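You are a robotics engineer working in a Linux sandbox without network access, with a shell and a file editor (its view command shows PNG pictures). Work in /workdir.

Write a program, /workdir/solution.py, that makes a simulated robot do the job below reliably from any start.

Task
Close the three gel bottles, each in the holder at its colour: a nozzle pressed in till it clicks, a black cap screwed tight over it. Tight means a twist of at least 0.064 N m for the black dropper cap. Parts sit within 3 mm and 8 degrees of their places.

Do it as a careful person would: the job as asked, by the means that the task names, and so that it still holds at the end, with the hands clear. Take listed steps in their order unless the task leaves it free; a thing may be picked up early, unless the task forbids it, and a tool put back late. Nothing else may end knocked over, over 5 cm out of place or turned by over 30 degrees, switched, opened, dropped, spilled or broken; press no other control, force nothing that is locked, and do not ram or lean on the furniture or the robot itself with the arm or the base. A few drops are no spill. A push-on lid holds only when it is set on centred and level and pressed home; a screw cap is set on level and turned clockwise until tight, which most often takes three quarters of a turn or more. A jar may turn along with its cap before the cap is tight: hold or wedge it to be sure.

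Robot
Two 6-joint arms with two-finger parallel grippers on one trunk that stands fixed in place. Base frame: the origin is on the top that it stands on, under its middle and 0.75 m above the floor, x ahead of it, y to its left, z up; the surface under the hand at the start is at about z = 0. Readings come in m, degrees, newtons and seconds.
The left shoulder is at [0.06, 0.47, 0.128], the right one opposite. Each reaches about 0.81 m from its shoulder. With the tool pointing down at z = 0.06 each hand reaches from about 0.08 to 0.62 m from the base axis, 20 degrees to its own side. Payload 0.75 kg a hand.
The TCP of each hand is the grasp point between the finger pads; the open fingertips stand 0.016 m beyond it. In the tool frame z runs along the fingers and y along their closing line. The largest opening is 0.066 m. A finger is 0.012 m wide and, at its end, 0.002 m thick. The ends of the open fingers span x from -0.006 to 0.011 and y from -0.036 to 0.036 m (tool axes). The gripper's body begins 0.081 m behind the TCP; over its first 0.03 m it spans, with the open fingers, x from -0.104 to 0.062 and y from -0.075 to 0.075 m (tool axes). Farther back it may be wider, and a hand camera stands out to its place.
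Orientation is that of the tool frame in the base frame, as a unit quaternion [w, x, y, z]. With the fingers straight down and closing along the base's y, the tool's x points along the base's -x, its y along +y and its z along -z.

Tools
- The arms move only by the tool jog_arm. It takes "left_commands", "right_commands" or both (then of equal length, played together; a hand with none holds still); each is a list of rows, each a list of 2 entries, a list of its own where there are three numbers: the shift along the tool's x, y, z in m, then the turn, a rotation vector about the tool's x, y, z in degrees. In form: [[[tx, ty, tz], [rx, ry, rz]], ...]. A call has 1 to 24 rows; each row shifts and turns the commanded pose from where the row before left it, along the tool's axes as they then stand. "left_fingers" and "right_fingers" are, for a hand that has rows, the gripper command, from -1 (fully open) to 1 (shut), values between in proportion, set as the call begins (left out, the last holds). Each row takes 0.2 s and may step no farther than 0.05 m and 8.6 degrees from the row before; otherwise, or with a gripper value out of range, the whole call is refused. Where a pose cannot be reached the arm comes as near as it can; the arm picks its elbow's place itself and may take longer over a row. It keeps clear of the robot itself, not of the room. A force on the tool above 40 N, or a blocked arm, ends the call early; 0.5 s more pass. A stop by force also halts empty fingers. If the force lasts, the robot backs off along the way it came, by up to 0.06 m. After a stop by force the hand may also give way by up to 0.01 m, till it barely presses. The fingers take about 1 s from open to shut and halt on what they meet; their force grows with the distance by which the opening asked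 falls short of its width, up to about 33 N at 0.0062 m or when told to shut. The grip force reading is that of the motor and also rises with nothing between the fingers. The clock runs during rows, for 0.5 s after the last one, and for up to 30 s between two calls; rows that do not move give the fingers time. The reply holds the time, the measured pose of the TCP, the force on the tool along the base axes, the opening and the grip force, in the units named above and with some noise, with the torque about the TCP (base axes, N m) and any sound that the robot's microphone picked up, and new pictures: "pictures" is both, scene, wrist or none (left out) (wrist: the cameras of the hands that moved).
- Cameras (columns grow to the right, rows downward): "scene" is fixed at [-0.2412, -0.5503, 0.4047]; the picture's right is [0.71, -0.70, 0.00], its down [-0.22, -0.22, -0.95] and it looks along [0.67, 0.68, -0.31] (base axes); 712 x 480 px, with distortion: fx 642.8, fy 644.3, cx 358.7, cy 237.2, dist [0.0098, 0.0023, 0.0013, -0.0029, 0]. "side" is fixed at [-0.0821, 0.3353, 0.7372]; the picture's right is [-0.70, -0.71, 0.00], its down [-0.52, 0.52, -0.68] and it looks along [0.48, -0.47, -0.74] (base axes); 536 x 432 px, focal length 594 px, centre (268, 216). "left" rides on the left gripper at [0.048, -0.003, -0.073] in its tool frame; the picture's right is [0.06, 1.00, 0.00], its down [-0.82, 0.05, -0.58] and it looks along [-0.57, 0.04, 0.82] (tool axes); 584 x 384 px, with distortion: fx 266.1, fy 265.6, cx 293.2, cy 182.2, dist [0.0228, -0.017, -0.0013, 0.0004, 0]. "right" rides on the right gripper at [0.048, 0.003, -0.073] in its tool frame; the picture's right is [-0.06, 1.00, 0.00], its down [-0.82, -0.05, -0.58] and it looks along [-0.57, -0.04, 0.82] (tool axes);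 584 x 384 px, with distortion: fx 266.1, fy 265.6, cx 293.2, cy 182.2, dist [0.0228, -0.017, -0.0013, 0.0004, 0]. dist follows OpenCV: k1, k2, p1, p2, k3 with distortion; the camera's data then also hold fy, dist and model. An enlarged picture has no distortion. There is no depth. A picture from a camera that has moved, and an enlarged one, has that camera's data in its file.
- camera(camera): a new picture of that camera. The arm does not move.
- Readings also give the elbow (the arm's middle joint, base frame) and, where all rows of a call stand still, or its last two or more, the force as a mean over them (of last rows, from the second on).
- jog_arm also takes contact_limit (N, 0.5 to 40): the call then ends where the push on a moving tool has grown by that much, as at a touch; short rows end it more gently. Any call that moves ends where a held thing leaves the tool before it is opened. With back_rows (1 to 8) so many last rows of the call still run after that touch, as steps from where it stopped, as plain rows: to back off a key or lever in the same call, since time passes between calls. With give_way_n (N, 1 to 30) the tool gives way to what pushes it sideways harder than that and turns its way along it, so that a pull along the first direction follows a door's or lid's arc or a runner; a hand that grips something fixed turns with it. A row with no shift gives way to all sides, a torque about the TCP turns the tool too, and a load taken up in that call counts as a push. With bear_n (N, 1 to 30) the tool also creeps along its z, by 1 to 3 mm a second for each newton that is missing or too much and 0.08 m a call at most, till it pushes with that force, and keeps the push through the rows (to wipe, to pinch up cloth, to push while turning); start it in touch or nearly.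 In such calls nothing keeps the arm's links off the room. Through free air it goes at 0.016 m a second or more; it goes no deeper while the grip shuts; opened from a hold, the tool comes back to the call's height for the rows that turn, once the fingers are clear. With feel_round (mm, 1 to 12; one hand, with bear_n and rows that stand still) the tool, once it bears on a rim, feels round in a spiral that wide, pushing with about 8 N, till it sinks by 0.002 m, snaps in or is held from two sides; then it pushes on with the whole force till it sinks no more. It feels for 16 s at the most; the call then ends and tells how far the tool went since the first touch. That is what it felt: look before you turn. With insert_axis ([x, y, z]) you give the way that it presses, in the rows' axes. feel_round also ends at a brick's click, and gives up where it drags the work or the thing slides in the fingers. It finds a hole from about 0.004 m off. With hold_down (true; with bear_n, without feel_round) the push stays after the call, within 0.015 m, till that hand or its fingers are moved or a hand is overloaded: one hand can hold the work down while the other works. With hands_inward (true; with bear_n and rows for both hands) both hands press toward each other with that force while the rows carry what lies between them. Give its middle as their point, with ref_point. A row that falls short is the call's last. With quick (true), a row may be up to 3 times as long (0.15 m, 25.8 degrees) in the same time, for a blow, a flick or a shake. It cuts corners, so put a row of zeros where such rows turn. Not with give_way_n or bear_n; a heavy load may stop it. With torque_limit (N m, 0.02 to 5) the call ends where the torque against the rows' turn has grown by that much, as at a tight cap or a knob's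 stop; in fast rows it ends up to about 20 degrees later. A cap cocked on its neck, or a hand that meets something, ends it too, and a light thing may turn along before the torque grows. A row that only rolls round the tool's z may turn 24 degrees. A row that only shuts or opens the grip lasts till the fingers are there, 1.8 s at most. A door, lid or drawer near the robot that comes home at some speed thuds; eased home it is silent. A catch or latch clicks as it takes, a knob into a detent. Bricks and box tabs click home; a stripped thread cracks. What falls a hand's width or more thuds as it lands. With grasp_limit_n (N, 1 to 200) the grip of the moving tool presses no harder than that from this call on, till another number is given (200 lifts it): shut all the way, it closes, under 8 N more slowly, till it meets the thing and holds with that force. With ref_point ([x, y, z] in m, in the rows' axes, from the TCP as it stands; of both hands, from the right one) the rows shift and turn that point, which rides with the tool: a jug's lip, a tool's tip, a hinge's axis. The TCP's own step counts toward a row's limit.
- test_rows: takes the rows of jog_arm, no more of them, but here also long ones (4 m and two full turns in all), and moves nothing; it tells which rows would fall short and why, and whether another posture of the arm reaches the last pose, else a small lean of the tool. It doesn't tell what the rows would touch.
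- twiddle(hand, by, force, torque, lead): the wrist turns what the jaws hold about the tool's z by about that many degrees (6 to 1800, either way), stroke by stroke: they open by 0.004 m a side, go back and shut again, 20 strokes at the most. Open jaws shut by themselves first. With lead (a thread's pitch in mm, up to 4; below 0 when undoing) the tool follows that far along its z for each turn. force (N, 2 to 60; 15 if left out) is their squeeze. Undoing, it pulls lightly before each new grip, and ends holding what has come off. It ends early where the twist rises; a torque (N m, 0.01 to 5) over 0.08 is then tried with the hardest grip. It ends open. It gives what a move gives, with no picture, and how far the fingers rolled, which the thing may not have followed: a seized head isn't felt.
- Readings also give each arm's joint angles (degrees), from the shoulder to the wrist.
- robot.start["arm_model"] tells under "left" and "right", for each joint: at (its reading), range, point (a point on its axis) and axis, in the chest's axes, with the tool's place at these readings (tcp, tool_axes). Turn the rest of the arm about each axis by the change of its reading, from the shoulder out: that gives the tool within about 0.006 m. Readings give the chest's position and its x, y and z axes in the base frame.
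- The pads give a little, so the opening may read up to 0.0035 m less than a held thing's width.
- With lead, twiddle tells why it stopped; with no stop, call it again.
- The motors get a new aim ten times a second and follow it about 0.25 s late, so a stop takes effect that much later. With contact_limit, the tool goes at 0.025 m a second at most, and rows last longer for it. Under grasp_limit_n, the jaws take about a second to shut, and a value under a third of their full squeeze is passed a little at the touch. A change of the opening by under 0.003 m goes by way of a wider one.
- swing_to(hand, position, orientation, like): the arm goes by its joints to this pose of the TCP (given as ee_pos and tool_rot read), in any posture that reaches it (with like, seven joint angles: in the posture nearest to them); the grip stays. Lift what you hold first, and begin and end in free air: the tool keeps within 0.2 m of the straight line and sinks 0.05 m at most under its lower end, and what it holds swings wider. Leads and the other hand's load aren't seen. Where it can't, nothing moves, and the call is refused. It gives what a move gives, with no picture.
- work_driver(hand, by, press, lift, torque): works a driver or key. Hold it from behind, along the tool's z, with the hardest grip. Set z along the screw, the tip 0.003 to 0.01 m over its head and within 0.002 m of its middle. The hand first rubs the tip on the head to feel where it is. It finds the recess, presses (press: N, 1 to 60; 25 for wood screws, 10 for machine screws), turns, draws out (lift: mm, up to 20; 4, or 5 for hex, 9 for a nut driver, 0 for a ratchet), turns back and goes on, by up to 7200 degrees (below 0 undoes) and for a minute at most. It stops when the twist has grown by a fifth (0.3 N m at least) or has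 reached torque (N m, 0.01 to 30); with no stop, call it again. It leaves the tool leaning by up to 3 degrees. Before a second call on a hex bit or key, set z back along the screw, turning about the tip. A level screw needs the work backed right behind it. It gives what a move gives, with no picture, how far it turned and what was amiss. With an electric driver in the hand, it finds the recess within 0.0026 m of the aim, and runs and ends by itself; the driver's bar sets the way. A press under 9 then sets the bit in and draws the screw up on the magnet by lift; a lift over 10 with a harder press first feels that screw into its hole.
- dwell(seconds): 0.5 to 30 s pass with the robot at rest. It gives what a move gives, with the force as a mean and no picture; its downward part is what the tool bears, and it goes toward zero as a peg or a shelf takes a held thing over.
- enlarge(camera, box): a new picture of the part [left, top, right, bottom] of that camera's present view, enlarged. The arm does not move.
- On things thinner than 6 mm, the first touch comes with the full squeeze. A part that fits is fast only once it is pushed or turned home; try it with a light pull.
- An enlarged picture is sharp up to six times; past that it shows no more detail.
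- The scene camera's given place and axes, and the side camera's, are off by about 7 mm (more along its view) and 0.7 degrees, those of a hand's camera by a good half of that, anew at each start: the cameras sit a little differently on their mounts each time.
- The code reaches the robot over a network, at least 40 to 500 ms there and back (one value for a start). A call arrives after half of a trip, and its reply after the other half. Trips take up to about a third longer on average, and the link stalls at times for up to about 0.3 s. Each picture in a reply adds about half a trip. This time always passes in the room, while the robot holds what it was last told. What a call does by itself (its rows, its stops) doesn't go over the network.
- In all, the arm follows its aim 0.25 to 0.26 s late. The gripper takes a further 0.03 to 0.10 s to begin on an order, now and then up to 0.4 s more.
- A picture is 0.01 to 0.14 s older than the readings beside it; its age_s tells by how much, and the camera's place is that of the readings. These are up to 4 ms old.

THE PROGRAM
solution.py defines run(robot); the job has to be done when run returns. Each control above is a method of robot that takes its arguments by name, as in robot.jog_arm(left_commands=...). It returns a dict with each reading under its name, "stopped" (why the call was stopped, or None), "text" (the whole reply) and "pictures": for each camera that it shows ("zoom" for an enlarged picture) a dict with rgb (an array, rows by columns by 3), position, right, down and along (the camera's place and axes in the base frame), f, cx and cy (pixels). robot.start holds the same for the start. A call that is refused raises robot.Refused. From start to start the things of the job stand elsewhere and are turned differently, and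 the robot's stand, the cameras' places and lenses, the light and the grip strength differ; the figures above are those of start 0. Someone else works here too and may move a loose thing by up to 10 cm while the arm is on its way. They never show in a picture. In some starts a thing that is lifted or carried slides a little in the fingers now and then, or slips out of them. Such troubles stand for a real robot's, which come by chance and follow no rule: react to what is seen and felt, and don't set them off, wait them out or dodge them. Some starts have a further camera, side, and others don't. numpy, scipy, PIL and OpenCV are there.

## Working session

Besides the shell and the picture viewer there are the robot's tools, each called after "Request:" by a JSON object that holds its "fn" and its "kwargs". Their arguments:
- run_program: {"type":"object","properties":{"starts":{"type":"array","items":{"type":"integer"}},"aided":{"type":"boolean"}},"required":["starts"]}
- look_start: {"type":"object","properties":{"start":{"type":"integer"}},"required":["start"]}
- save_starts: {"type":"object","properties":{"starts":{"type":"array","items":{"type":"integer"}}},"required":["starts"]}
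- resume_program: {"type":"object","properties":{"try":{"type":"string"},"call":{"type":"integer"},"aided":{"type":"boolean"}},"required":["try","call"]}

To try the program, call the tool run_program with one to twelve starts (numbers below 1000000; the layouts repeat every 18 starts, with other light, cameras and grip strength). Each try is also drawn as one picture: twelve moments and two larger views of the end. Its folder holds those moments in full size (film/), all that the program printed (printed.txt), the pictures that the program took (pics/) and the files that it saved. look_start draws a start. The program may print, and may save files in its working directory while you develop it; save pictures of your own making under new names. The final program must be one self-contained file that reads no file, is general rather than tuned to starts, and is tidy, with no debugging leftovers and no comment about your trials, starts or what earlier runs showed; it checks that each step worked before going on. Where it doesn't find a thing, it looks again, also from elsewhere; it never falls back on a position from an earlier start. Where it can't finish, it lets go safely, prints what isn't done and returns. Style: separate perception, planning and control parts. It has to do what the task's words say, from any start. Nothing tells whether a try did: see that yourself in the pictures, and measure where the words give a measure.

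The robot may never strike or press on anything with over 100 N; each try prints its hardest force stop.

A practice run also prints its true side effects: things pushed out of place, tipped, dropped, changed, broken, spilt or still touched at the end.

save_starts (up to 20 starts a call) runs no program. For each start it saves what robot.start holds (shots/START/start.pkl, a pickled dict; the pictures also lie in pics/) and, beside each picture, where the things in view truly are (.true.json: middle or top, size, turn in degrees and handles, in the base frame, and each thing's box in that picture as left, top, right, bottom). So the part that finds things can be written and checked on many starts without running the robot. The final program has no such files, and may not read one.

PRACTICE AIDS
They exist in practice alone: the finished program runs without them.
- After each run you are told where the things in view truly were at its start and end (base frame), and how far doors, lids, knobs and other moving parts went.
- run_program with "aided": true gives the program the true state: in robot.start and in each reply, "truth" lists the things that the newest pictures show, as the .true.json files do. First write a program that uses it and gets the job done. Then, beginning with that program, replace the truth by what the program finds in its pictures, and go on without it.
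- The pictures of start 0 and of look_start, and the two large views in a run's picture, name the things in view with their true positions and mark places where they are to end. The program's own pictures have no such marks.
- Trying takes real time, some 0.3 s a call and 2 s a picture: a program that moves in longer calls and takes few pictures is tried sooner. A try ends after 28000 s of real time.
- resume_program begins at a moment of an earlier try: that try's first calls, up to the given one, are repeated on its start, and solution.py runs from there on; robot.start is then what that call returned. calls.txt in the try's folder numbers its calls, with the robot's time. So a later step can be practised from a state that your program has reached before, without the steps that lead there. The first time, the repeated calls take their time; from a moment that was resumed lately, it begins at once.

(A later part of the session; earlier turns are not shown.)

```bash
cd /workdir; cat runs/017_start734/log.txt | cut -c1-260; echo ------; cat runs/017_start731/log.txt | cut -c1-300
```

```text
  43    108 calibration True 0.74 [array([ 1.8,  0.6, -0.5, -4.9, -1.5, -1.4,  0.1, -0.1, -0.2]), array([-0.3,  0. , -0.5,  0.7, -0.3, -1.3, -0.1, -0. ,  0.1])] leaflet True
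  43    108   holder True [-0. -0. -0.  0.  0.  0.] 0.68
  43    108 review 20 red bottle [215.  75.  39.] lean 0 sc 0.86; green bottle [350.  46.  39.] lean 0 sc 0.86; blue bottle [254. 174.  39.] lean 0 sc 0.88; cap [ 297. -265.   26.] lean 0 sc 0.98; cap [ 358. -245.   26.] lean 0 sc 0.98; cap [ 255. -202.   26.]
checkpoint 43 call 43 clock 108.0 cpu 41
  43    108 PICK green bottle [350.  46.  39.] lean 0 sc 0.86 left slant 0 cost 1.0 last
  46    145   confirm green bottle 1 [ 0.1 -0.2 -0.   0.   0.  -0.1] 0.89
  50    152   trim [ 0.2  0.8 -2.7] -> [ 0.1 -0.4 -0.1] calls 2
  51    154   shut  op 33.2 F [-3.6, 4.4, -0.5] 
  53    156   in_hand [ 0.1  0.5  0.6 -0.6  0.2 -0.3] 0.78 foot [ 2.7  0.5 56. ] op 33.2
  55    161   in_hand [-0.3 -0.2 -0.3  0.1 -0.  -0.4] 0.84 foot [ 2.7  0.5 55.8] op 33.2
  55    161   holder True [-0.3  0.3  0.   0.   0.  -0.1] 0.89
  55    161   TRUE bottle part [ 4.8  1.8 -0. ] seat [3.9 1.4 0. ] rel(tool) [-0.   0.9  0. ]
  56    162   !! left stopped in row 2 (left hand): the force on the tool changed by as much as was asked; the commanded pose now lies on the row's line, as far along as the tool got None
  56    162 PRINT Looking again: the left arm stopped: stopped in row 2 (left hand): the force on the tool changed by as much as was asked; the commanded pose now lies on the row's line, as far along as the tool got.
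  56    162 RECOVER False [ 0.25 -0.05  0.12] green bottle
  57    164 PRINT Looking again: the left arm cannot reach.
  57    164 RECOVER True [ 0.25 -0.05  0.12] green bottle
  58    165 PRINT Looking again: the left arm cannot reach.
  58    165 RECOVER True [ 0.25 -0.05  0.12] green bottle
  59    166 PRINT Looking again: the left arm cannot reach.
  59    166 RECOVER True [ 0.25 -0.05  0.12] green bottle
  70    192   holder True [ 0.4 -0.7  0.   0.   0.   0. ] 0.79
  70    192 review 4  missing [] cpu 43
  70    192 LET GO
  73    201   press 2.5 foot [319.7  80.3   9.1] lean 0.3 op 33.2 F [-0.5, -0.1, 5.9] 
  74    202   press 2.5 foot [319.8  80.2   9. ] lean 0.2 op 33.2 F [1.7, -1.5, 8.6] 
  78    207 PUT [0, 0, 0]
checkpoint 78 call 78 clock 207.1 cpu 45
  78    207 PICK green bottle [320.  80.  39.] lean 0 sc 0.89 left slant 0 cost 1.0 last
  80    210   confirm green bottle 1 [ 0.2  1.4 -0.   0.   0.  -0.7] 0.86
  83    216   trim [-0.3 -0.6  0.8] -> [ 0.3 -0.3  0.4] calls 1
  84    217   shut  op 33.6 F [2.8, -3.5, 0.3] 
  86    220   in_hand [-0.7 -0.2  0.7  0.5 -0.1  0.4] 0.83 foot [ 2.2 -0.4 56.4] op 33.6
  88    224   in_hand [ 0.5  0.1 -0.3 -0.2  0.1  0. ] 0.83 foot [ 2.2 -0.3 56.3] op 33.6
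  88    224   holder True [-0.5  1.2  0.   0.   0.  -0.1] 0.92
  88    224   TRUE bottle part [ 4.6  1.7 -0.6] seat [3.8 1.9 0. ] rel(tool) [-0.5  0.6  0.6]
  89    226   !! left stopped in row 2 (left hand): the force on the tool changed by as much as was asked; the commanded pose now lies on the row's line, as far along as the tool got None
  89    226 PRINT Looking again: the left arm stopped: stopped in row 2 (left hand): the force on the tool changed by as much as was asked; the commanded pose now lies on the row's line, as far along as the tool got.
  89    226 RECOVER True [ 0.25 -0.05  0.13] green bottle
  90    227 PRINT Looking again: the left arm cannot reach.
  90    227 RECOVER True [ 0.25 -0.05  0.13] green bottle
  91    228 PRINT Looking again: the left arm cannot reach.
  91    228 RECOVER True [ 0.25 -0.05  0.13] green bottle
  92    230 PRINT Looking again: the left arm cannot reach.
  92    230 RECOVER True [ 0.25 -0.05  0.13] green bottle
  93    231 PRINT Looking again: the left arm cannot reach.
  93    231 RECOVER True [ 0.25 -0.05  0.13] green bottle
  94    232 PRINT Looking again: the left arm cannot reach.
  95    233 PRINT Trying another way to leave: the left arm cannot reach.
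  96    234 PRINT Trying another way to leave: the left arm cannot reach.
  98    237 LET GO
 101    246   press 2.5 foot [318.1  80.6   8.8] lean 0.4 op 33.6 F [-2.9, 3.7, 3.1] 
 102    248   press 2.5 foot [318.1  80.6   8.8] lean 0.4 op 33.6 F [-4.2, 4.9, 6.3] 
 106    253 PUT [0, 0, 0]
 107    257 PRINT Not done: the red bottle is not in the holder; the red bottle has no nozzle clicked in; the red bottle has no cap screwed tight; the green bottle is not in the holder; the green bottle has no nozzle clicked in; the green bottle has no cap scr
 107    257 END cpu 48
------
  44    126 calibration False 0.11 [array([ 0.6,  0.4, -0.7,  0.2,  0.2,  2.6,  0. , -0.2, -0.2]), array([ 0.3, -0.5,  0.4, -0.4, -0.5, -0.7, -0.1,  1.2,  0.3])] leaflet None
  83    244 calibration False 0.18 [array([ 0.1,  0.4, -0.6,  0.1,  0.2,  2.7, -0. , -0.3,  0. ]), array([ 0.5,  0.1, -0.4, -1.4, -0.4, -0.9, -0.3, -0.1,  0.1])] leaflet None
 122    359 calibration False 0.13 [array([ 0.6,  0.5, -0.8,  0.2,  0.3,  2.6, -0. ,  0.5,  0.1]), array([ 0.4, -0.6,  0.2, -0.6, -0.3, -0.5,  0.1,  0.8, -0. ])] leaflet None
 122    359 PRINT Giving up: the holder cannot be found.
 123    370 PRINT Not done: the red bottle is not in the holder; the red bottle has no nozzle clicked in; the red bottle has no cap screwed tight; the green bottle is not in the holder; the green bottle has no nozzle clicked in; the green bottle has no cap screwed tight; the blue bottle is not in th
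 123    370 END cpu 29
```

```bash
cd /workdir; grep -nE "PRINT|DONE|PUT|PICK|TRUE|!!|Traceback|review|RECOVER|LET GO|holder|stack|calib" runs/017_start720/log.txt | cut -c1-280
```

```text
1:  43    122 calibration True 0.8 [array([-0.1, -0.4,  0.2,  0.2, -1.2, -1.1, -0. ,  0.1,  0.1]), array([-0.4, -0.2,  0.1,  1.4, -1.2,  0.4, -0. , -0.2, -0. ])] leaflet True
2:  43    122   holder True [-0. -0.  0.  0.  0. -0.] 0.70
3:  43    122 review 20 red bottle [321. 141.  39.] lean 0 sc 0.86; green bottle [393.  72.  39.] lean 0 sc 0.83; blue bottle [384. 152.  39.] lean 0 sc 0.85; cap [ 313. -248.   26.] lean 0 sc 0.98; cap [ 443. -197.   26.] lean 0 sc 0.98; cap [ 194. -125.   13.] lean 91 sc 0.95; 
4:  73    235   holder True [0. 0. 0. 0. 0. 0.] 0.70
5:  73    235 review 34 nozzle [ 478. -100.   22.] lean 0 sc 0.65 missing [('nozzle', None, 1)] cpu 87
6: 103    347   holder True [-0. -0.  0.  0.  0. -0.] 0.68
7: 103    347 review 48  missing [('nozzle', None, 1)] cpu 119
9: 103    347 PICK green bottle [393.  72.  39.] lean 0 sc 0.83 left slant 0 cost 0.2 last
15: 117    410   holder False [0. 0. 0. 0. 0. 0.] 0.51
16: 117    410 PRINT Looking again: the holder is not where it was.
17: 117    410 RECOVER False [0.32 0.01 0.13] green bottle
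18: 128    437   holder False [0. 0. 0. 0. 0. 0.] 0.47
19: 128    437 review 4  missing [('nozzle', None, 1)] cpu 127
20: 128    437 LET GO
22: 135    460 PUT [0, 0, 0]
24: 135    460 PICK green bottle [178.  77.  30.] lean 0 sc 0.81 left slant 0 cost 0.2 last
30: 146    482   holder False [0. 0. 0. 0. 0. 0.] 0.44
31: 146    482 PRINT Looking again: the holder is not where it was.
32: 146    482 RECOVER True [0.32 0.01 0.13] green bottle
33: 157    509   holder True [-0.   0.5  0.   0.   0.  -0.2] 0.58
34: 157    509 review 4  missing [('nozzle', None, 1)] cpu 137
35: 157    509 LET GO
37: 164    531 PUT [0, 0, 0]
39: 164    531 PICK green bottle [179.  79.  30.] lean 0 sc 0.89 left slant 0 cost 0.2 last
45: 176    556   holder False [0. 0. 0. 0. 0. 0.] 0.44
46: 176    556 PRINT Looking again: the holder is not where it was.
47: 176    556 RECOVER True [0.32 0.01 0.12] green bottle
48: 187    583   holder True [-0.1 -0.2  0.   0.   0.  -0.1] 0.58
49: 187    583 review 4  missing [('nozzle', None, 1)] cpu 148
50: 187    583 LET GO
52: 194    608 PUT [0, 0, 0]
54: 194    608 PICK green bottle [179.  78.  30.] lean 0 sc 0.90 left slant 0 cost 0.2 last
60: 205    630   holder False [0. 0. 0. 0. 0. 0.] 0.45
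61: 205    630 PRINT Looking again: the holder is not where it was.
62: 205    630 RECOVER True [0.32 0.01 0.13] green bottle
63: 216    657   holder True [-0.2  0.3  0.   0.   0.  -0. ] 0.59
64: 216    657 review 4  missing [('nozzle', None, 1)] cpu 156
65: 216    657 LET GO
67: 223    678 PUT [0, 0, 0]
69: 223    678 PICK green bottle [181.  77.  30.] lean 0 sc 0.89 left slant 0 cost 0.2 last
73: 231    694   !! left stopped in row 8 (left hand): the held thing left the tool; the commanded pose is now the measured one None
74: 231    694 PRINT Looking again: the left arm stopped: stopped in row 8 (left hand): the held thing left the tool; the commanded pose is now the measured one.
75: 231    694 RECOVER True [0.18 0.08 0.03] green bottle
76: 277    818   holder True [ 0.4 -0.7  0.   0.   0.   0.2] 0.59
77: 277    818 review 20 green bottle [179.  83.  30.] lean 0 sc 0.85 missing [('nozzle', None, 1)] cpu 187
79: 277    818 PICK green bottle [179.  83.  30.] lean 0 sc 0.85 left slant 0 cost 0.2 last
83: 286    867   !! left stopped in row 8 (left hand): the held thing left the tool; the commanded pose is now the measured one None
84: 286    867 PRINT Looking again: the left arm stopped: stopped in row 8 (left hand): the held thing left the tool; the commanded pose is now the measured one.
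85: 286    867 RECOVER True [0.18 0.08 0.03] green bottle
86: 330    987   holder True [0.2 0.1 0.  0.  0.  0. ] 0.59
87: 330    987 review 18 green bottle [180.  83.  30.] lean 0 sc 0.83 missing [('nozzle', None, 1)] cpu 214
89: 330    987 PICK green bottle [180.  83.  30.] lean 0 sc 0.83 left slant 0 cost 0.2 last
95: 345   1044   holder False [0. 0. 0. 0. 0. 0.] 0.48
96: 345   1044 PRINT Looking again: the holder is not where it was.
97: 345   1044 RECOVER True [0.32 0.01 0.13] green bottle
98: 356   1071   holder True [-0.3  0.   0.   0.   0.  -0.2] 0.62
99: 356   1071 review 4  missing [('nozzle', None, 1)] cpu 225
100: 356   1071 LET GO
104: 365   1099 PUT [0, 0, 0]
106: 365   1099 PICK green bottle [179.  82.  30.] lean 0 sc 0.89 left slant 0 cost 0.2 last
112: 378   1126   holder True [ 0.3 -0.4  0.   0.   0.   0.4] 0.52
113: 378   1126   TRUE bottle part [ 3.3 -1.1 -0.2] seat [4.  0.1 0. ] rel(tool) [-1.3 -0.6  0.2]
123: 400   1167 DONE [0, 1, 0]
125: 400   1167 PICK red bottle [321. 141.  39.] lean 0 sc 0.86 left slant 0 cost 0.3 to [160. -20.   0.] lean 0
133: 420   1217 PUT [0, 1, 0]
135: 420   1217 PICK red bottle [159. -21.  30.] lean 0 sc 0.89 right slant 0 cost 0.1 last
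141: 438   1260   holder True [-0.6  1.4  0.   0.   0.  -0.1] 0.81
142: 438   1260   TRUE bottle part [3.7 2.3 0.7] seat [3.4 0.5 0. ] rel(tool) [-1.8 -0.2 -0.7]
153: 461   1302 DONE [1, 1, 0]
155: 461   1302 PICK blue bottle [384. 152.  39.] lean 0 sc 0.85 left slant 0 cost 0.2 to [160. -20.   0.] lean 0
163: 485   1361 PUT [1, 1, 0]
165: 485   1361 PICK blue bottle [160. -19.  30.] lean 0 sc 0.91 right slant 0 cost 0.2 last
171: 500   1399   holder True [-0.  -0.1  0.   0.   0.   0.1] 0.66
172: 500   1399   TRUE bottle part [3.6 1.6 0.7] seat [3.4 1.4 0. ] rel(tool) [-0.2 -0.2 -0.7]
182: 517   1429 DONE [1, 1, 1]
184: 517   1429 PICK nozzle [ 478. -100.   22.] lean 0 sc 0.65 right slant 0 cost 0.7 last
190: 531   1460   stack True [-0.3 -0.6 -0.   0.   0.  -1.1] vs pocket [-0.3 -0.6]
191: 531   1460   TRUE nozzle part [4.  1.3 0.7] seat [ 3.8  0.7 -0. ] rel(tool) [-0.6  0.1 -0.7]
197: 540   1477   !! right None snap
199: 544   1484 DONE [1, 1, 2]
202: 552   1508 PICK nozzle [473.  24.  19.] lean 101 sc 0.84 left slant 100 cost 8.5 to [360.  87.  20.] lean 102
204: 555   1519 PRINT Looking again: the nozzle is not where it was.
205: 555   1519 RECOVER False [0.47 0.02 0.02] None
206: 563   1542   holder False [0. 0. 0. 0. 0. 0.] 0.28
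207: 563   1542 review 4 nozzle [472.  24.  19.] lean 101 sc 0.83 missing [('nozzle', None, 1)] cpu 254
210: 570   1564 PICK nozzle [473.  24.  19.] lean 102 sc 0.89 left slant 100 cost 8.5 to [360.  87.  20.] lean 102
218: 595   1622 PUT [1, 1, 2]
221: 601   1638 PICK nozzle [355. 100.  18.] lean 102 sc 0.83 left slant -56 cost 6.0 to [360. 100.   9.] lean 0
228: 621   1690 PUT [1, 1, 2]
230: 621   1690 PICK nozzle [360.  99.  22.] lean 0 sc 0.87 left slant 0 cost 0.2 last
236: 632   1717   stack True [-0.4 -1.  -0.   0.   0.  -0.4] vs pocket [-0.4 -1. ]
237: 632   1717   TRUE nozzle part [ 3.2 -0.2  1.7] seat [ 3.6 -0.2 -0. ] rel(tool) [ 0.1 -0.3 -1.8]
242: 646   1744   !! left None snap
244: 650   1751 DONE [1, 2, 2]
245: 650   1751 PRINT Looking again: a nozzle is missing.
246: 650   1751 RECOVER False None None
247: 679   1830   holder True [-0.4 -1.4  0.   0.   0.  -0. ] 0.60
248: 679   1830 review 14 nozzle [ 374. -111.   22.] lean 0 sc 0.68 missing [] cpu 274
250: 679   1830 PICK nozzle [ 374. -111.   22.] lean 0 sc 0.68 right slant 0 cost 0.1 last
256: 690   1858   stack True [ 0.   0.3 -0.   0.   0.   0.2] vs pocket [0.  0.3]
257: 690   1858   TRUE nozzle part [3.4 0.9 1.3] seat [ 3.7 -0.1 -0. ] rel(tool) [-0.6  0.7 -1.3]
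263: 705   1887   !! right None snap
265: 709   1895 DONE [2, 2, 2]
267: 709   1895 PICK cap [ 313. -248.   26.] lean 0 sc 0.98 right slant 0 cost 0.6 last
273: 721   1922   stack True [-0.   0.4 -0.   0.   0.   0.9] vs pocket [-0.3 -0.2]
274: 721   1922   TRUE cap part [4.  1.5 1. ] seat [ 3.3 -0.2 -0. ] rel(tool) [-1.7  0.5 -1. ]
306: 874   2190 DONE [2, 2, 3]
308: 874   2190 PICK cap [ 443. -197.   26.] lean 0 sc 0.98 right slant 0 cost 0.6 last
314: 889   2226   stack True [ 1.4  0.3  0.   0.   0.  -0.5] vs pocket [1.4 0.5]
315: 889   2226   TRUE cap part [4.3 1.8 1.3] seat [ 4.1  0.2 -0. ] rel(tool) [-1.5  0.8 -1.4]
348:1048   2499 DONE [3, 2, 3]
351:1054   2517 PICK cap [ 193. -125.   14.] lean 91 sc 0.76 right slant 36 cost 5.0 to [180. -20.   0.] lean 0
358:1075   2578 PUT [3, 2, 3]
360:1075   2578 PICK cap [183. -21.  17.] lean 0 sc 0.78 left slant 0 cost 0.7 last
366:1089   2617   stack True [ 0.  -0.5  0.   0.   0.  -0.1] vs pocket [-0.4 -1.5]
367:1089   2617   TRUE cap part [2.5 0.7 2.5] seat [ 3.2 -0.1 -0. ] rel(tool) [ 1.  -0.3 -2.5]
397:1229   2863 DONE [3, 3, 3]
398:1230   2868 PRINT All three bottles are closed.
```

```bash
cd /workdir; sed -n 1,360p dev/src/20_perception.py
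```

```text
# ======================================================================================
# Perception
# ======================================================================================

def tool_reading(reply, side):
    w, x, y, z = reply[f"{side}_tool_rot"]
    return frame(Rotation.from_quat([x, y, z, w]).as_matrix(), reply[f"{side}_ee_pos"])


def rigid(pose):
    return frame(Rotation.from_matrix(pose[:3, :3]).as_matrix(), pose[:3, 3])


class View:
    """A hand camera's picture. Its pose starts as the stated one and is corrected by an ArmModel."""

    def __init__(self, reply, side):
        picture = reply["pictures"][side]
        self.side, self.opening = side, reply[f"{side}_opening"]
        self.image = cv2.GaussianBlur(np.asarray(picture["rgb"], np.float32), (0, 0), 0.7)
        self.focal = np.array([picture["f"], picture.get("fy", picture["f"])])
        self.centre = np.array([picture["cx"], picture["cy"]]) - 0.5
        self.distortion = picture.get("dist", np.zeros(5))
        self.stated = rigid(frame(np.array([picture[axis] for axis in ("right", "down", "along")]).T,
                                  picture["position"]))
        self.stated_mount = inverse(tool_reading(reply, side)) @ self.stated
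        self.pose, self.tool, self.joints = self.stated, None, None
        self.clear = np.ones(self.image.shape[:2], np.uint8)

    @property
    def eye(self):
        return self.pose[:3, 3]

    def moved(self, pose):
        """The same picture, taken to be seen from another pose."""
        other = copy.copy(self)
        other.pose = pose
        return other

    def distort(self, flat):
        k1, k2, p1, p2 = self.distortion[:4]
        x, y = flat[..., 0], flat[..., 1]
        r2 = np.minimum(x * x + y * y, 2.2)
        gain = 1 + r2 * (k1 + k2 * r2)
        return np.stack([x * (gain + 2 * p1 * y) + p2 * (r2 + 2 * x * x),
                         y * (gain + 2 * p2 * x) + p1 * (r2 + 2 * y * y)], -1)

    def project(self, points):
        local = (points - self.eye) @ self.pose[:3, :3]
        return self.distort(local[..., :2] / np.maximum(local[..., 2:], 1e-3)) * self.focal + self.centre

    def on_plane(self, pixels, z):
        flat = seen = (np.asarray(pixels, float) - self.centre) / self.focal
        for _ in range(3):
            flat = flat + seen - self.distort(flat)
        rays = np.concatenate([flat, np.ones_like(flat[..., :1])], -1) @ self.pose[:3, :3].T
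        return self.eye + rays * (z - self.eye[2]) / np.minimum(rays[..., 2:], -0.05)

    def scale(self, point):
        """Pixels per metre at a point."""
        return self.focal[0] / max((point - self.eye) @ self.pose[:3, 2], 0.02)

    def slopes(self, points, normals):
        """How far points move along picture normals for each metre that they move in the room."""
        local = (points - self.eye) @ self.pose[:3, :3]
        depth, across = np.maximum(local[:, 2:], 1e-3), normals * self.focal
        return (np.c_[across, -(across * local[:, :2] / depth).sum(1)] / depth) @ self.pose[:3, :3].T

    def sample(self, layer, pixels):
        """Values of a layer at a table of pixels; zero outside the picture."""
        return cv2.remap(layer, pixels.astype(np.float32), None, cv2.INTER_LINEAR)

    def sees(self, pixels):
        column, row = np.moveaxis(np.rint(np.clip(pixels, -1, 1e4)).astype(int), -1, 0)
        rows, columns = self.clear.shape
        inside = (column > 0) & (column < columns - 1) & (row > 0) & (row < rows - 1)
        return inside & (self.clear[row * inside, column * inside] > 0)

    def cover(self, layer, points, margin=0):
        """Clear the part of a layer that the convex hull of some points hides."""
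        hull = cv2.convexHull(np.int32(np.clip(self.project(points), -2e4, 2e4)))
        cv2.fillConvexPoly(layer, hull, 0)
        if margin:
            cv2.polylines(layer, [hull], True, 0, 2 * margin)

    def without(self, hulls, margin=2):
        """The same picture, with what these convex hulls hide left out."""
        other = copy.copy(self)
        other.clear = self.clear.copy()
        for points in hulls:
            self.cover(other.clear, points, margin)
        return other

    def edge_pixels(self, pose, edges):
        """Where edges lie in the picture, and the normals that point to their right."""
        points = apply(pose, edges.points)
        pixels = self.project(points)
        way = unit(self.project(points + 1e-4 * edges.tangents @ pose[:3, :3].T) - pixels)
        return pixels, np.c_[-way[:, 1], way[:, 0]]


@dataclass
class Matches:
    """Model points, and for each the line in a picture that it should lie on."""
    points: np.ndarray
    pixels: np.ndarray
    normals: np.ndarray
    weights: np.ndarray
    reach: float

    def errors(self, view, pose):
        return ((view.project(apply(pose, self.points)) - self.pixels) * self.normals).sum(1)

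    def equations(self, view, pose, centre):
        """Normal equations for a step (see nudged) of the model about a centre."""
        points, errors = apply(pose, self.points), self.errors(view, pose)
        slopes = view.slopes(points, self.normals)
        rows = np.c_[slopes, np.cross(points - centre, slopes)]
        weighted = rows.T * (self.weights / (1 + (4 * errors / self.reach) ** 2) ** 1.5 / 0.6 ** 2)
        return weighted @ rows, weighted @ errors


def match(view, pose, edges, reach):
    """Look across each edge, up to reach pixels either way, for the colour step that it should show."""
    pixels, normals = view.edge_pixels(pose, edges)
    offsets = np.arange(-reach - 1, reach + 1.01, 0.5)
    seen = view.sees(pixels)
    pixels, normals, edges = pixels[seen], normals[seen], edges[seen]
    if not seen.any():
        return Matches(edges.points, pixels, normals, np.zeros(0), reach)
    lines = pixels[:, None] + offsets[:, None] * normals[:, None]
    colours = view.sample(view.image, lines)
    drop = edges.contrast(((colours[:, :-2] - colours[:, 2:]) / (colours.mean(1, keepdims=True) + 10))
                          .swapaxes(0, 1)).T * edges.strengths[:, None]
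    before, here, after, offsets = drop[:, :-2], drop[:, 1:-1], drop[:, 2:], offsets[2:-2]
    peaks = (here >= before) & (here > after) & (here > 0.01) & view.sees(lines[:, 2:-2])
    merit = peaks * np.sqrt(np.abs(here)) * np.exp(-1.4 * (offsets / reach) ** 2)
    best = np.arange(len(pixels)), merit.argmax(1)
    bend = np.minimum(before - 2 * here + after, -1e-9)[best]
    offset = peaks[best] * (offsets[best[1]] + 0.25 * (before - after)[best] / bend)
    weights = peaks[best] * np.minimum(1, here[best] / 0.05)
    return Matches(edges.points, pixels + offset[:, None] * normals, normals, weights, reach)


def support(view, pose, edges, width, shifts=np.zeros((1, 3))):
    """How well a picture bears out edges, for each shift of the model: (sum of agreement, sum of weight)."""
    if not len(edges.points):
        return np.zeros((2, len(shifts)))
    points = apply(pose, edges.points)
    pixels = view.project(points + shifts[:, None])
    across = view.edge_pixels(pose, edges)[1] * max(1.0, width * view.scale(points.mean(0)))
    left, right = view.sample(view.image, pixels - across), view.sample(view.image, pixels + across)
    contrast = edges.contrast((left - right) / (left + right + 20))
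    weights = view.sees(pixels) * edges.strengths
    return np.array([(np.tanh(contrast / 0.07) * weights).sum(1), weights.sum(1)])


def spread(shift, tilt, rise=None, spin=None):
    """Weights that hold a fitted pose near its first guess, from the deviations that are expected."""
    deviations = [shift, shift, shift if rise is None else rise, tilt, tilt, tilt if spin is None else spin]
    return np.diag(np.array(deviations) ** -2.0)


def fit(pose, centre, edges_in, views, firmness, reaches):
    """Move a model till its edges lie on those in the pictures. Reaches are in metres, from wide to fine."""
    first, pivot = pose @ frame(position=centre), frame(position=centre)
    for reach in reaches:
        found = [match(view, pose, edges_in(view, pose), max(2.0, reach * view.scale(apply(pose, centre))))
                 for view in views]
        for _ in range(3):
            normal, pull = firmness.copy(), firmness @ difference(pose @ pivot, first)
            for view, matches in zip(views, found):
                more_normal, more_pull = matches.equations(view, pose, apply(pose, centre))
                normal, pull = normal + more_normal, pull + more_pull
            pose = nudged(pose, -np.linalg.solve(normal, pull), apply(pose, centre))
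    return pose


# --------------------------------------------------------------------------------------
# Where the hands truly are
# --------------------------------------------------------------------------------------

FINGER_CORNERS = np.array([(x, y, z) for z, *span in FINGER_SECTIONS for x in span[:2] for y in span[2:]])


def finger_edges(opening):
    return sum((outline(finger(FINGER_OUTLINE, opening, side)[k:k + 2], 2 * MM, side * BRIGHT, closed=False)
                for side in (1, -1) for k in (0, 1, 3)), Edges(*np.zeros((3, 0, 3))))


class ArmModel:
    """Tells where a hand and its camera truly are from the motors' readings.

    The errors are an offset for each joint and the sag of shoulder, elbow and wrist under their load.
    """

    ERROR_SPREAD = np.array([0.7, 0.7, 0.7, 2, 2, 4, 0.5, 0.5, 0.3]) * DEG
    MOUNT_SPREAD = np.array([4 * MM] * 3 + [0.4 * DEG] * 3)

    def __init__(self, start, side):
        self.chain = Chain(start, side)
        self.errors, self.mount_error = np.zeros(9), np.zeros(6)
        self.stated_mount = View(start, side).stated_mount

    @property
    def mount(self):
        return nudged(self.stated_mount, self.mount_error)

    def misreading(self, q, errors):
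        tool, elbow, wrist, axes = self.chain.links(q)
        load = 0.4 * tool[..., :3, 3] + 0.6 * wrist
        levers = [(np.cross(UP, load - pivot) * axes[..., joint, :]).sum(-1) / usual
                  for joint, pivot, usual in ((1, self.chain.shoulder, 0.3), (2, elbow, 0.25), (4, wrist, 0.08))]
        sag = errors[..., 6:] * (np.stack(levers, -1) - (1, 1, 0))
        return errors[..., :6] + sag @ np.eye(6)[[1, 2, 4]]

    def true_joints(self, q):
        return q + self.misreading(q, self.errors)

    def pose(self, q):
        return self.chain.pose(self.true_joints(q))

    def joints(self, pose):
        """The readings at which the tool truly has a pose; NaN where it is out of reach."""
        true = self.chain.joints(pose)
        return true - self.misreading(true - self.errors[:6], self.errors)

    def camera_slopes(self, q):
        """How the camera's pose changes with the errors and the mount's error."""
        errors = self.errors + 1e-5 * np.eye(9)
        tool = self.pose(q)
        cameras = list(self.chain.pose(q + self.misreading(q, errors)) @ self.mount)
        cameras += [tool @ nudged(self.mount, 1e-5 * step) for step in np.eye(6)]
        return np.array([difference(camera, tool @ self.mount) for camera in cameras]).T / 1e-5

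    def place(self, view):
        """Give a view its true pose and leave the fingers out of it."""
        view.joints = self.chain.joints(view.stated @ inverse(self.stated_mount))
        view.tool = self.pose(view.joints)
        view.pose = view.tool @ self.mount
        view.clear[:] = 1
        for side in (1, -1):
            view.cover(view.clear, apply(view.tool, finger(FINGER_CORNERS, view.opening, side)), 3)
        return view

    def find_mount(self, views):
        """Fit the camera's place on the hand to the open fingers, which stay put while the room passes by."""
        self.stated_mount = rigid(np.mean([view.stated_mount for view in views], 0))
        still = views[0].moved(self.stated_mount)
        still.image = np.median([view.image for view in views], 0).astype(np.float32)
        still.clear = np.ones_like(still.clear)
        edges, eye = finger_edges(WIDE_OPEN), self.stated_mount[:3, 3]
        shifts = lattice(15 * MM, 15 * MM, 2.5 * MM)
        hand = frame(position=shifts[support(still, np.eye(4), edges, 2 * MM, shifts)[0].argmax()])
        hand = fit(hand, eye, lambda *_: edges, [still], spread(5 * MM, 0.4 * DEG), np.array([3, 2, 1, 0.5]) * MM)
        self.mount_error = difference(inverse(hand) @ self.stated_mount, self.stated_mount)
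        return match(still.moved(self.mount), np.eye(4), edges, 2)


def lattice(across, up, spacing):
    """Shifts on a grid that spans so far either way."""
    flat, rise = (np.arange(-int(span / spacing + 1e-6), span / spacing + 1e-6) * spacing for span in (across, up))
    return np.stack(np.meshgrid(flat, flat, rise), -1).reshape(-1, 3)


class Calibration:
    """Adjusts both arm models and the fixtures' places together, so that all the pictures agree."""

    WOBBLE = np.array([0.3 * MM] * 3 + [0.05 * DEG] * 3)
    FLAT = [0, 1, 5]

    def __init__(self, models, views):
        self.models, self.views, self.places = models, views, {}
        self.wobble = np.zeros((len(views), 6))
        self.fingers = {side: model.find_mount([view for view in views if view.side == side])
                        for side, model in models.items()}
        for view in views:
            models[view.side].place(view)

    def step(self, sightings):
        """One Gauss-Newton step. sightings holds, for each view, a dict of Matches by fixture."""
        names, arms = list(self.places), list(self.models.values())
        first_place = 15 * len(arms)
        first_view = first_place + 3 * len(names)
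        values = np.concatenate([np.r_[arm.errors, arm.mount_error] for arm in arms]
                                + [np.zeros(3 * len(names)), self.wobble.ravel()])
        firmness = np.concatenate([ArmModel.ERROR_SPREAD, ArmModel.MOUNT_SPREAD] * len(arms)
                                  + [np.ones(3 * len(names))] + [self.WOBBLE] * len(self.views)) ** -2.0
        normal, pull = np.diag(firmness), firmness * values

        def add(equations, slopes):
            normal[:] += slopes.T @ equations[0] @ slopes
            pull[:] += slopes.T @ equations[1]

        for index, (view, sighting) in enumerate(zip(self.views, sightings)):
            model, camera = self.models[view.side], np.zeros((6, len(values)))
            camera[:, 15 * arms.index(model):][:, :15] = model.camera_slopes(view.joints)
            camera[:, first_view + 6 * index:][:, :6] = np.eye(6)
            for name, matches in sighting.items():
                slopes, column = -camera, first_place + 3 * names.index(name)
                slopes[self.FLAT, column + np.arange(3)] = 1
                slopes[:3, column + 2] = np.cross(UP, view.eye - self.places[name][:3, 3])
                add(matches.equations(view, self.places[name], view.eye), slopes)
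        for index, (side, model) in enumerate(self.models.items()):
            view = next(view for view in self.views if view.side == side).moved(model.mount)
            add(self.fingers[side].equations(view, np.eye(4), view.eye), -np.eye(6, len(values), 15 * index + 9))

        values = values - np.linalg.solve(normal, pull)
        for model, own in zip(arms, values[:first_place].reshape(-1, 15)):
            model.errors, model.mount_error = own[:9], own[9:]
        for name, own in zip(names, values[first_place:first_view].reshape(-1, 3)):
            self.places[name] = nudged(self.places[name], own @ np.eye(6)[self.FLAT])
        self.wobble = values[first_view:].reshape(-1, 6)
        for view, wobble in zip(self.views, self.wobble):
            model = self.models[view.side]
            view.pose = nudged(model.pose(view.joints) @ model.mount, wobble)

    def sight(self, reaches):
        return [{name: match(view, self.places[name], FIXTURE_EDGES[name], reach) for name, reach in reaches.items()}
                for view in self.views]

    def solve(self):
        """The scene's fixtures, or None if the pictures cannot be made to agree."""
        pairs = holder_dots(self.views)
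        if not pairs:
            return None
        self.places["holder"] = pairs[0].holder
        for reach in (200, 60, 20, 8):
            self.step([{"holder": dot_matches([pair for pair in pairs if pair.view is view], reach)}
                       for view in self.views])
        for reach in (8, 6, 4, 3):
            self.step(self.sight({"holder": reach}))
        self.places["board"] = find_board(self.views)
        for reach in (12, 10, 8, 6, 4, 3, 2.5, 2, 2):
            self.step(self.sight({"holder": min(reach, 4), "board": reach}))
        if self.agreement() < 0.6:
            return None
        return Scene(self.places["holder"], self.places["board"], find_leaflet(self.views, self.places["board"]))

    def agreement(self):
        """The least share of a fixture's edges that lie where they should, among the views that show much of it."""
        shares = [np.mean((np.abs(matches.errors(view, self.places[name])) < 1) & (matches.weights > 0))
                  for view, sighting in zip(self.views, self.sight({"holder": 2, "board": 2}))
                  for name, matches in sighting.items() if len(matches.points) > 60]
        return np.percentile(shares, 15) if shares else 0.0


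# --------------------------------------------------------------------------------------
# Fixtures
# --------------------------------------------------------------------------------------

def painted(image):
    """Masks of the red, green and blue pixels."""
    hue, strength, value = cv2.split(cv2.cvtColor(image, cv2.COLOR_RGB2HSV))
    return {"red": ((hue < 16) | (hue > 335)) & (strength > 0.27) & (value > 55),
            "green": (hue > 75) & (hue < 160) & (strength > 0.22) & (value > 35),
            "blue": (hue > 198) & (hue < 240) & (strength > 0.27) & (value > 45)}
```

```bash
cd /workdir; sed -n 360,712p dev/src/20_perception.py
```

```text
@dataclass
class DotPair:
    view: View
    holder: np.ndarray
    points: np.ndarray
    pixels: np.ndarray


def holder_dots(views):
    """Pairs of coloured dots, spaced as on the holder, that agree on where it stands."""
    pairs = []
    for view in views:
        dots = []
        for colour, mask in painted(view.image).items():
            _, _, stats, centres = cv2.connectedComponentsWithStats(mask * view.clear)
            for (_, _, width, height, count), pixel in zip(stats[1:], centres[1:]):
                if count > max(12, 0.55 * width * height):
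                    spot, right, below = view.on_plane(pixel + np.array([(0, 0), (1, 0), (0, 1)]), HOLDER_TOP)
                    area = count * np.linalg.norm(np.cross(right - spot, below - spot))
                    if 0.45 < area / (np.pi * DOT_RADIUS ** 2) < 1.7:
                        dots.append((np.array([POCKET_ALONG[colour], DOT_ACROSS, HOLDER_TOP]), pixel, spot))
        for pair in itertools.combinations(dots, 2):
            points, pixels, spots = map(np.array, zip(*pair))
            span = points[1, 0] - points[0, 0]
            if span and abs(np.linalg.norm(spots[1] - spots[0]) / abs(span) - 1) < 0.13:
                way = (spots[1] - spots[0]) / span
                rotation = about(2, np.arctan2(way[1], way[0]))
                pairs.append(DotPair(view, frame(rotation, spots.mean(0) - rotation @ points.mean(0)), points, pixels))

    def agree(a, b):
        step = difference(a.holder, b.holder)
        return np.linalg.norm(step[:3]) < 0.05 and abs(step[5]) < 15 * DEG

    return max(([pair] + [other for other in pairs if other is not pair and agree(pair, other)] for pair in pairs),
               key=len, default=[])


def dot_matches(pairs, reach):
    points = np.reshape([pair.points for pair in pairs], (-1, 3)).repeat(2, 0)
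    pixels = np.reshape([pair.pixels for pair in pairs], (-1, 2)).repeat(2, 0)
    return Matches(points, pixels, np.tile(np.eye(2), (2 * len(pairs), 1)), np.ones(len(points)), reach)


CELL = 4 * MM
GROUND = np.stack(np.meshgrid(np.arange(-0.04, 0.68, CELL), np.arange(-0.52, 0.52, CELL), [0.0], indexing="ij"),
                  -1)[:, :, 0]


def vote(views, layers, points, doubt=0.5):
    """The mean of each view's layer at a table of points, over the views that see them."""
    total, count = 0.0, doubt
    for view, layer in zip(views, layers):
        pixels = view.project(points)
        seen = view.sees(pixels).reshape(points.shape[:2] + (1,) * (layer.ndim - 2))
        total, count = total + view.sample(layer, pixels) * seen, count + seen
    return np.float32(total / count)


def greyness(view):
    """From 1 on the board and on paper to -1 on the wooden table."""
    red, _, blue = cv2.split(view.image)
    warmth = (red - blue) / (red + blue + 10)
    return np.clip((np.percentile(warmth[view.clear > 0], 85) - warmth) * 12 - 1.2, -1, 1)


def best_border(layer, yaws, inner, outer):
    """The level frame in which a map is highest in one rectangle and lowest in a wider one around it."""
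    best = (-np.inf, None)
    for yaw in yaws:
        kernel = np.zeros((161, 161), np.float32)
        for corners, value in ((outer, -1), (inner, 1)):
            cells = apply(level_frame(0, 0, 0, yaw), corners)[:, 1::-1] / CELL + 80
            cv2.fillConvexPoly(kernel, np.int32(cells * 16), value, shift=4)
        kernel /= np.where(kernel > 0, (kernel > 0).sum(), (kernel < 0).sum())
        scores = cv2.filter2D(layer, -1, kernel, borderType=cv2.BORDER_CONSTANT)
        cell = np.unravel_index(scores.argmax(), scores.shape)
        best = max(best, (scores[cell], level_frame(*GROUND[cell], yaw)), key=lambda found: found[0])
    return best[1]


def find_board(views):
    grey = vote(views, map(greyness, views), GROUND + UP * BOARD_TOP)
    return best_border(grey, np.arange(-130, -49, 2) * DEG, rectangle(0, BOARD_SIZE),
                       rectangle(0, np.add(BOARD_SIZE, 0.03)))


def fixture_score(name, pose, views):
    agreement, weight = sum(support(view, pose, FIXTURE_EDGES[name], 0.5 * MM) for view in views)[:, 0]
    return agreement / (weight + 3)


def fit_fixture(name, pose, views, reaches):
    pose = fit(pose, np.zeros(3), lambda *_: FIXTURE_EDGES[name], views, spread(0.02, 1e-4, 1e-5, 0.1), reaches)
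    return level_frame(*pose[:2, 3], 0, heading(pose))


def find_leaflet(views, board):
    """The leaflet stands behind the board; its lower edge shows as a grey strip on the table."""
    paper = vote(views, map(greyness, views), GROUND + UP * LEAFLET_FOOT)
    paper[apply(inverse(board), GROUND)[..., 1] < BOARD_SIZE[1] / 2] = -1
    width = LEAFLET_SIZE[0]
    pose = best_border(paper, np.arange(-110, -69, 1.5) * DEG, rectangle(0, (width, 0.03), (0, 0.015)),
                       rectangle(0, (width + 0.06, 0.05), (0, 0.005)))
    pose = fit_fixture("leaflet", pose, views, np.array([14, 10, 7, 5, 3]) * MM)
    return pose if fixture_score("leaflet", pose, views) > 0.25 else None


def holder_hulls(holder):
    return [apply(holder, np.vstack([rectangle(z, HOLDER_SIZE) for z in (BOARD_TOP, HOLDER_TOP)]))]


def masked(views, parts):
    """The same pictures without what these parts hide."""
    hulls = [hull for part in parts for hull in apply(part.pose, part.kind.solid.corners)]
    return [view.without(hulls) for view in views]


def track_holder(scene, views):
    """Fit the holder anew, with all that stands in it. Tells whether it was seen."""
    before = scene.holder
    for guess in [before] + [pair.holder for pair in holder_dots(views)[:2]]:
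        scene.move_holder(guess)
        clear = masked(views, scene.parts)
        pose = fit_fixture("holder", guess, clear, np.array([6, 4, 3, 2, 1, 0.5]) * MM)
        if fixture_score("holder", pose, clear) > 0.5:
            scene.move_holder(pose)
            return True
    scene.move_holder(before)
    return False


# --------------------------------------------------------------------------------------
# Parts
# --------------------------------------------------------------------------------------

LIKELY = 0.55


def part_scores(part, views, width, shifts=np.zeros((1, 3))):
    agreement, weight = sum(support(view, part.pose, part.edges(view, part.pose), width, shifts) for view in views)
    return agreement / (weight + 4)


def scan(part, views, across, up):
    """The part, shifted to where its edges are borne out best."""
    shifts = lattice(across, up, 1.8 * part.kind.detail)
    scores = part_scores(part, views, 1.1 * part.kind.detail, shifts)
    return replace(part, pose=shifted(part.pose, shifts[scores.argmax()]), score=scores.max())


def refine(part, views, firmness, reaches=(2.5, 1.8, 1.2, 0.8, 0.5)):
    pose = fit(part.pose, UP * part.kind.bulk, part.edges, views, firmness, np.array(reaches) * part.kind.detail)
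    if not part.kind.square:
        pose[:3, :3] = align(part.pose[:3, 2], pose[:3, 2]) @ part.pose[:3, :3]
    part = replace(part, pose=pose)
    return replace(part, score=part_scores(part, views, 0.4 * MM)[0])


def in_hand(part, view):
    """Fit a held part, which may have slid or swung between the fingers since it was gripped."""
    part, axes = replace(part, shaded=part.kind is NOZZLE), view.tool[:3, :3]
    slides = np.array(list(itertools.product(np.arange(-10, 11), [0], np.arange(-6, 13, 2)))) * 0.4 * part.kind.detail
    pads, found = apply(view.tool, UP * GRIP_DEPTH), []
    for swing in np.arange(-30, 31, 3) * DEG:
        swung = replace(part, pose=nudged(part.pose, np.r_[0, 0, 0, axes[:, 1] * swing], pads))
        scores = part_scores(swung, [view], 0.4 * part.kind.detail, slides @ axes.T)
        scores -= np.linalg.norm(slides * (1, 0, 0.6), axis=1) * 15 + abs(swing) * 0.5
        found.append((scores.max(), shifted(swung.pose, axes @ slides[scores.argmax()])))
    part.pose = max(found, key=lambda pair: pair[0])[1]
    both = np.kron(np.eye(2), axes)
    firmness = np.diag(np.array([1 * MM, 0.3 * MM, 1 * MM, 0.5 * DEG, 3 * DEG, 1 * DEG]) ** -2.0)
    return refine(part, [view], both @ firmness @ both.T, (0.9, 0.7, 0.5))


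def stand(part, views, floor):
    """Fit a part that stands upright on a floor of known height."""
    pose = level_frame(*part.middle[:2], floor, heading(part.pose))
    part = refine(replace(part, pose=pose), views, spread(5 * MM, 0.05 * DEG, 0.1 * MM, 20 * DEG))
    return replace(part, pose=level_frame(*part.pose[:3, 3], heading(part.pose)))


def settle(part, views, scene):
    """Fit a part freely, and again as standing on its floor if it turns out to be upright."""
    part = refine(part, views, spread(5 * MM, 12 * DEG))
    floors = {scene.floor(part.middle + shift) for shift in lattice(4 * MM, 0, 4 * MM)}
    floor = min(floors, key=lambda z: abs(z - part.pose[2, 3]))
    if lean(part.pose) < 12 * DEG and abs(floor - part.pose[2, 3]) < 4 * MM:
        standing = stand(part, views, floor)
        return standing if standing.score > part.score - 0.08 else part
    return part


def guesses(kind, colour, spot, floor, upright):
    """The ways in which a part may stand, or else lie or lean, about a spot."""
    if upright:
        angles = [(yaw, 0, 0) for yaw in range(0, 90 if kind.square else 1, 10)]
    else:
        postures = [(90, 0), (90, 25), (90, -25), (60, 0)] if kind.square else [(98, 0), (70, 0)]
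        angles = [(yaw, tilt, roll) for yaw in range(0, 360, 15) for tilt, roll in postures]
    for yaw, tilt, roll in np.array(angles) * DEG:
        rotation = about(2, yaw) @ about(1, tilt) @ about(2, roll)
        height = max(floor - 4 * MM, 4 * MM) + kind.radius * np.sin(tilt) + kind.bulk * max(np.cos(tilt), 0)
        yield Part(kind, colour, frame(rotation, np.r_[spot[:2], height] - rotation[:, 2] * kind.bulk))


def best_views(views, spot, radius, count):
    """Near views, from differing sides, that show the room around a spot."""
    around = spot + lattice(radius, 0, radius)
    merits = {view: view.sees(view.project(around)).mean() ** 3 * view.scale(spot) for view in views}
    chosen = []
    while len(chosen) < count and max(merits.values(), default=0) > 150:
        chosen.append(max(merits, key=merits.get))
        way = unit(chosen[-1].eye - spot)
        merits = {view: merit * min(1.0, 0.4 + np.linalg.norm(unit(view.eye - spot) - way))
                  for view, merit in merits.items() if view is not chosen[-1]}
    return chosen


def examine(kind, colour, spot, views, scene):
    """The pose that best explains the pictures of a spot as showing a part of this kind."""
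    views, best = best_views(views, spot, kind.length / 3, 4), Part(kind, colour, np.eye(4))
    floor = min(scene.floor(spot + shift) for shift in lattice(5 * MM, 0, 5 * MM))
    for upright in (True, False):
        if len(views) >= 2 and best.score < kind.sure:
            scanned = sorted((scan(guess, views, 5.5 * kind.detail, 5.5 * MM)
                              for guess in guesses(kind, colour, spot, floor, upright)), key=lambda part: -part.score)
            best = max([best] + [settle(part, views, scene) for part in scanned[:2 if upright else 5]],
                       key=lambda part: part.score)
    return best


def likeness(view, kind, colour):
    """For each pixel, from 0 to 1, how much it looks like a part of this kind."""
    if colour:
        return np.float32(painted(view.image)[colour])
    brightness = view.image.max(2)
    usual = np.median(brightness[view.clear > 0])
    if kind is CAP:
        return np.clip((0.6 - brightness / usual) * 4, 0, 1)
    blue = np.uint8(cv2.GaussianBlur(view.image[..., 2], (0, 0), 0.7))
    around = np.zeros_like(blue)
    for angle in np.arange(12) * np.pi / 12:
        end = np.rint(22 * np.array([np.cos(angle), np.sin(angle)])).astype(int)
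        line = cv2.line(np.zeros((45, 45), np.uint8), 22 - end, 22 + end, 1)
        around = np.maximum(around, cv2.dilate(cv2.erode(blue, line), line[::-1, ::-1]))
    pale = view.image.min(2) > np.maximum(0.7 * brightness, 0.6 * usual)
    return pale * np.clip((np.float32(blue) / (np.float32(around) + 5) - 1.01) * 8, 0, 1)


def free_ground(scene, points):
    """Whether a loose part could be at these points."""
    x, y = points[..., 0], points[..., 1]
    free = (np.hypot(x, y) > 0.07) & (np.hypot(x - 0.04, np.abs(y) - 0.47) > 0.13) & (y > -0.47)
    if scene.leaflet is not None:
        face = apply(inverse(scene.leaflet @ LEAFLET_FACE), points)
        free &= (face[..., 2] > 2 * MM) | (np.abs(face[..., 0]) > LEAFLET_SIZE[0] / 2)
    return free


def spots(kind, colour, views, scene):
    """Places where all pictures show something like a part of this kind, the likeliest first."""
    layers = [likeness(view, kind, colour) for view in views]
    heights = np.linspace(kind.radius - 2 * MM, BOARD_TOP + kind.length / 2, 3)
    votes = np.array([vote(views, layers, GROUND + UP * z, 0.8) ** 2 * free_ground(scene, GROUND + UP * z)
                      for z in heights])
    votes = ndimage.gaussian_filter(votes, (0.6, *[0.6 * kind.radius / CELL] * 2))
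    peaks = (votes == ndimage.maximum_filter(votes, (5, *[int(2.5 * kind.radius / CELL) | 1] * 2))) & (votes > 0.02)
    for level, row, column in np.argwhere(peaks)[np.argsort(-votes[peaks])]:
        yield GROUND[row, column] + UP * heights[level]


def find_parts(kind, colour, count, views, scene):
    """Up to count parts of one kind that the scene does not hold yet."""
    views = masked(views, scene.parts)
    fixtures = holder_hulls(scene.holder) if kind is NOZZLE else []
    if scene.leaflet is not None:
        fixtures.append(apply(scene.leaflet, LEAFLET_CORNERS))
    found = [] if colour else on_seats(kind, views, scene)

    def apart(point):
        return all(np.linalg.norm(point - part.middle) > kind.radius + part.kind.radius - 3 * MM
                   for part in scene.parts + found)

    def merit(part):
        return part.score - 0.2 * any(np.linalg.norm(part.middle - place) < 12 * MM for place in scene.vacant)

    for spot in itertools.islice(filter(apart, spots(kind, colour, [view.without(fixtures) for view in views], scene)),
                                 count + 5):
        if sum(merit(part) > kind.sure - 0.05 for part in found) >= count:
            break
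        part = examine(kind, colour, spot, views, scene)
        if part.score > LIKELY and apart(part.middle):
            found.append(part)
    return sorted(found, key=merit, reverse=True)[:count]


def on_seats(kind, views, scene):
    """Parts that lie loose on the stacks which are ready for them."""
    found = []
    for colour in scene.lacking(kind):
        part = Part(kind, None, shifted(scene.seat(kind, colour), UP * kind.loose))
        near = best_views(views, part.middle + UP * kind.radius, kind.radius / 2, 3)
        if near[1:]:
            found.append(refine(scan(part, near, 2 * MM, 4 * MM), near, spread(2 * MM, 3 * DEG)))
    return [part for part in found if part.score > kind.sure - 0.05]


def confirm(part, views, scene):
    """The part fitted anew, if it is still about where it was thought to be."""
    views = masked(views, [other for other in scene.parts if in_front(other, part, views)])
    found = scan(part, views, 3 * part.kind.detail, 0)
    if part.upright:
        found = stand(found, views, part.pose[2, 3])
    else:
        found = refine(found, views, spread(3 * MM, 3 * DEG, 0.7 * MM))
    return found if found.score > LIKELY else None


def in_front(other, part, views):
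    return other is not part and all(np.linalg.norm(other.middle - view.eye) < np.linalg.norm(part.middle - view.eye)
                                     for view in views)


def track_stack(scene, colour, view):
    """Fit the bottle of a stack anew from above, as it has some play in its pocket. Tells whether it was seen."""
    stack = scene.stacks[colour]
    bottle = replace(stack[0], kind=BOTTLE_WITH_NOZZLE if stack[1:] else BOTTLE, sunk=45 * MM)
    bottle = stand(scan(bottle, [view], 4 * MM, 0), [view], POCKET_FLOOR)
    if bottle.score > 0.45:
        for part in stack:
            part.pose = shifted(bottle.pose, UP * part.kind.seat)
    return bottle.score > 0.45


def stands(bottle, views):
    """False if the pictures show well that a bottle is not in its pocket."""
    body = bottle.pose[:3, 3] + UP * 50 * MM
    pixels = [(view, view.project(body + lattice(8 * MM, 0, 4 * MM))[None]) for view in views]
    shares = [view.sample(np.float32(painted(view.image)[bottle.colour]), at).mean()
              for view, at in pixels if view.sees(at).all()]
    return len(shares) < 2 or max(shares) > 0.15


def review(scene, views, held=None):
    """Bring the scene up to date: find the holder again, check what stands in it, and look for missing parts."""
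    if track_holder(scene, views):
        for stack in scene.stacks.values():
            if stack and not stands(stack[0], views):
                stack.clear()
    for kind, colour, count in scene.missing(held):
        scene.loose += find_parts(kind, colour, count, views, scene)
```

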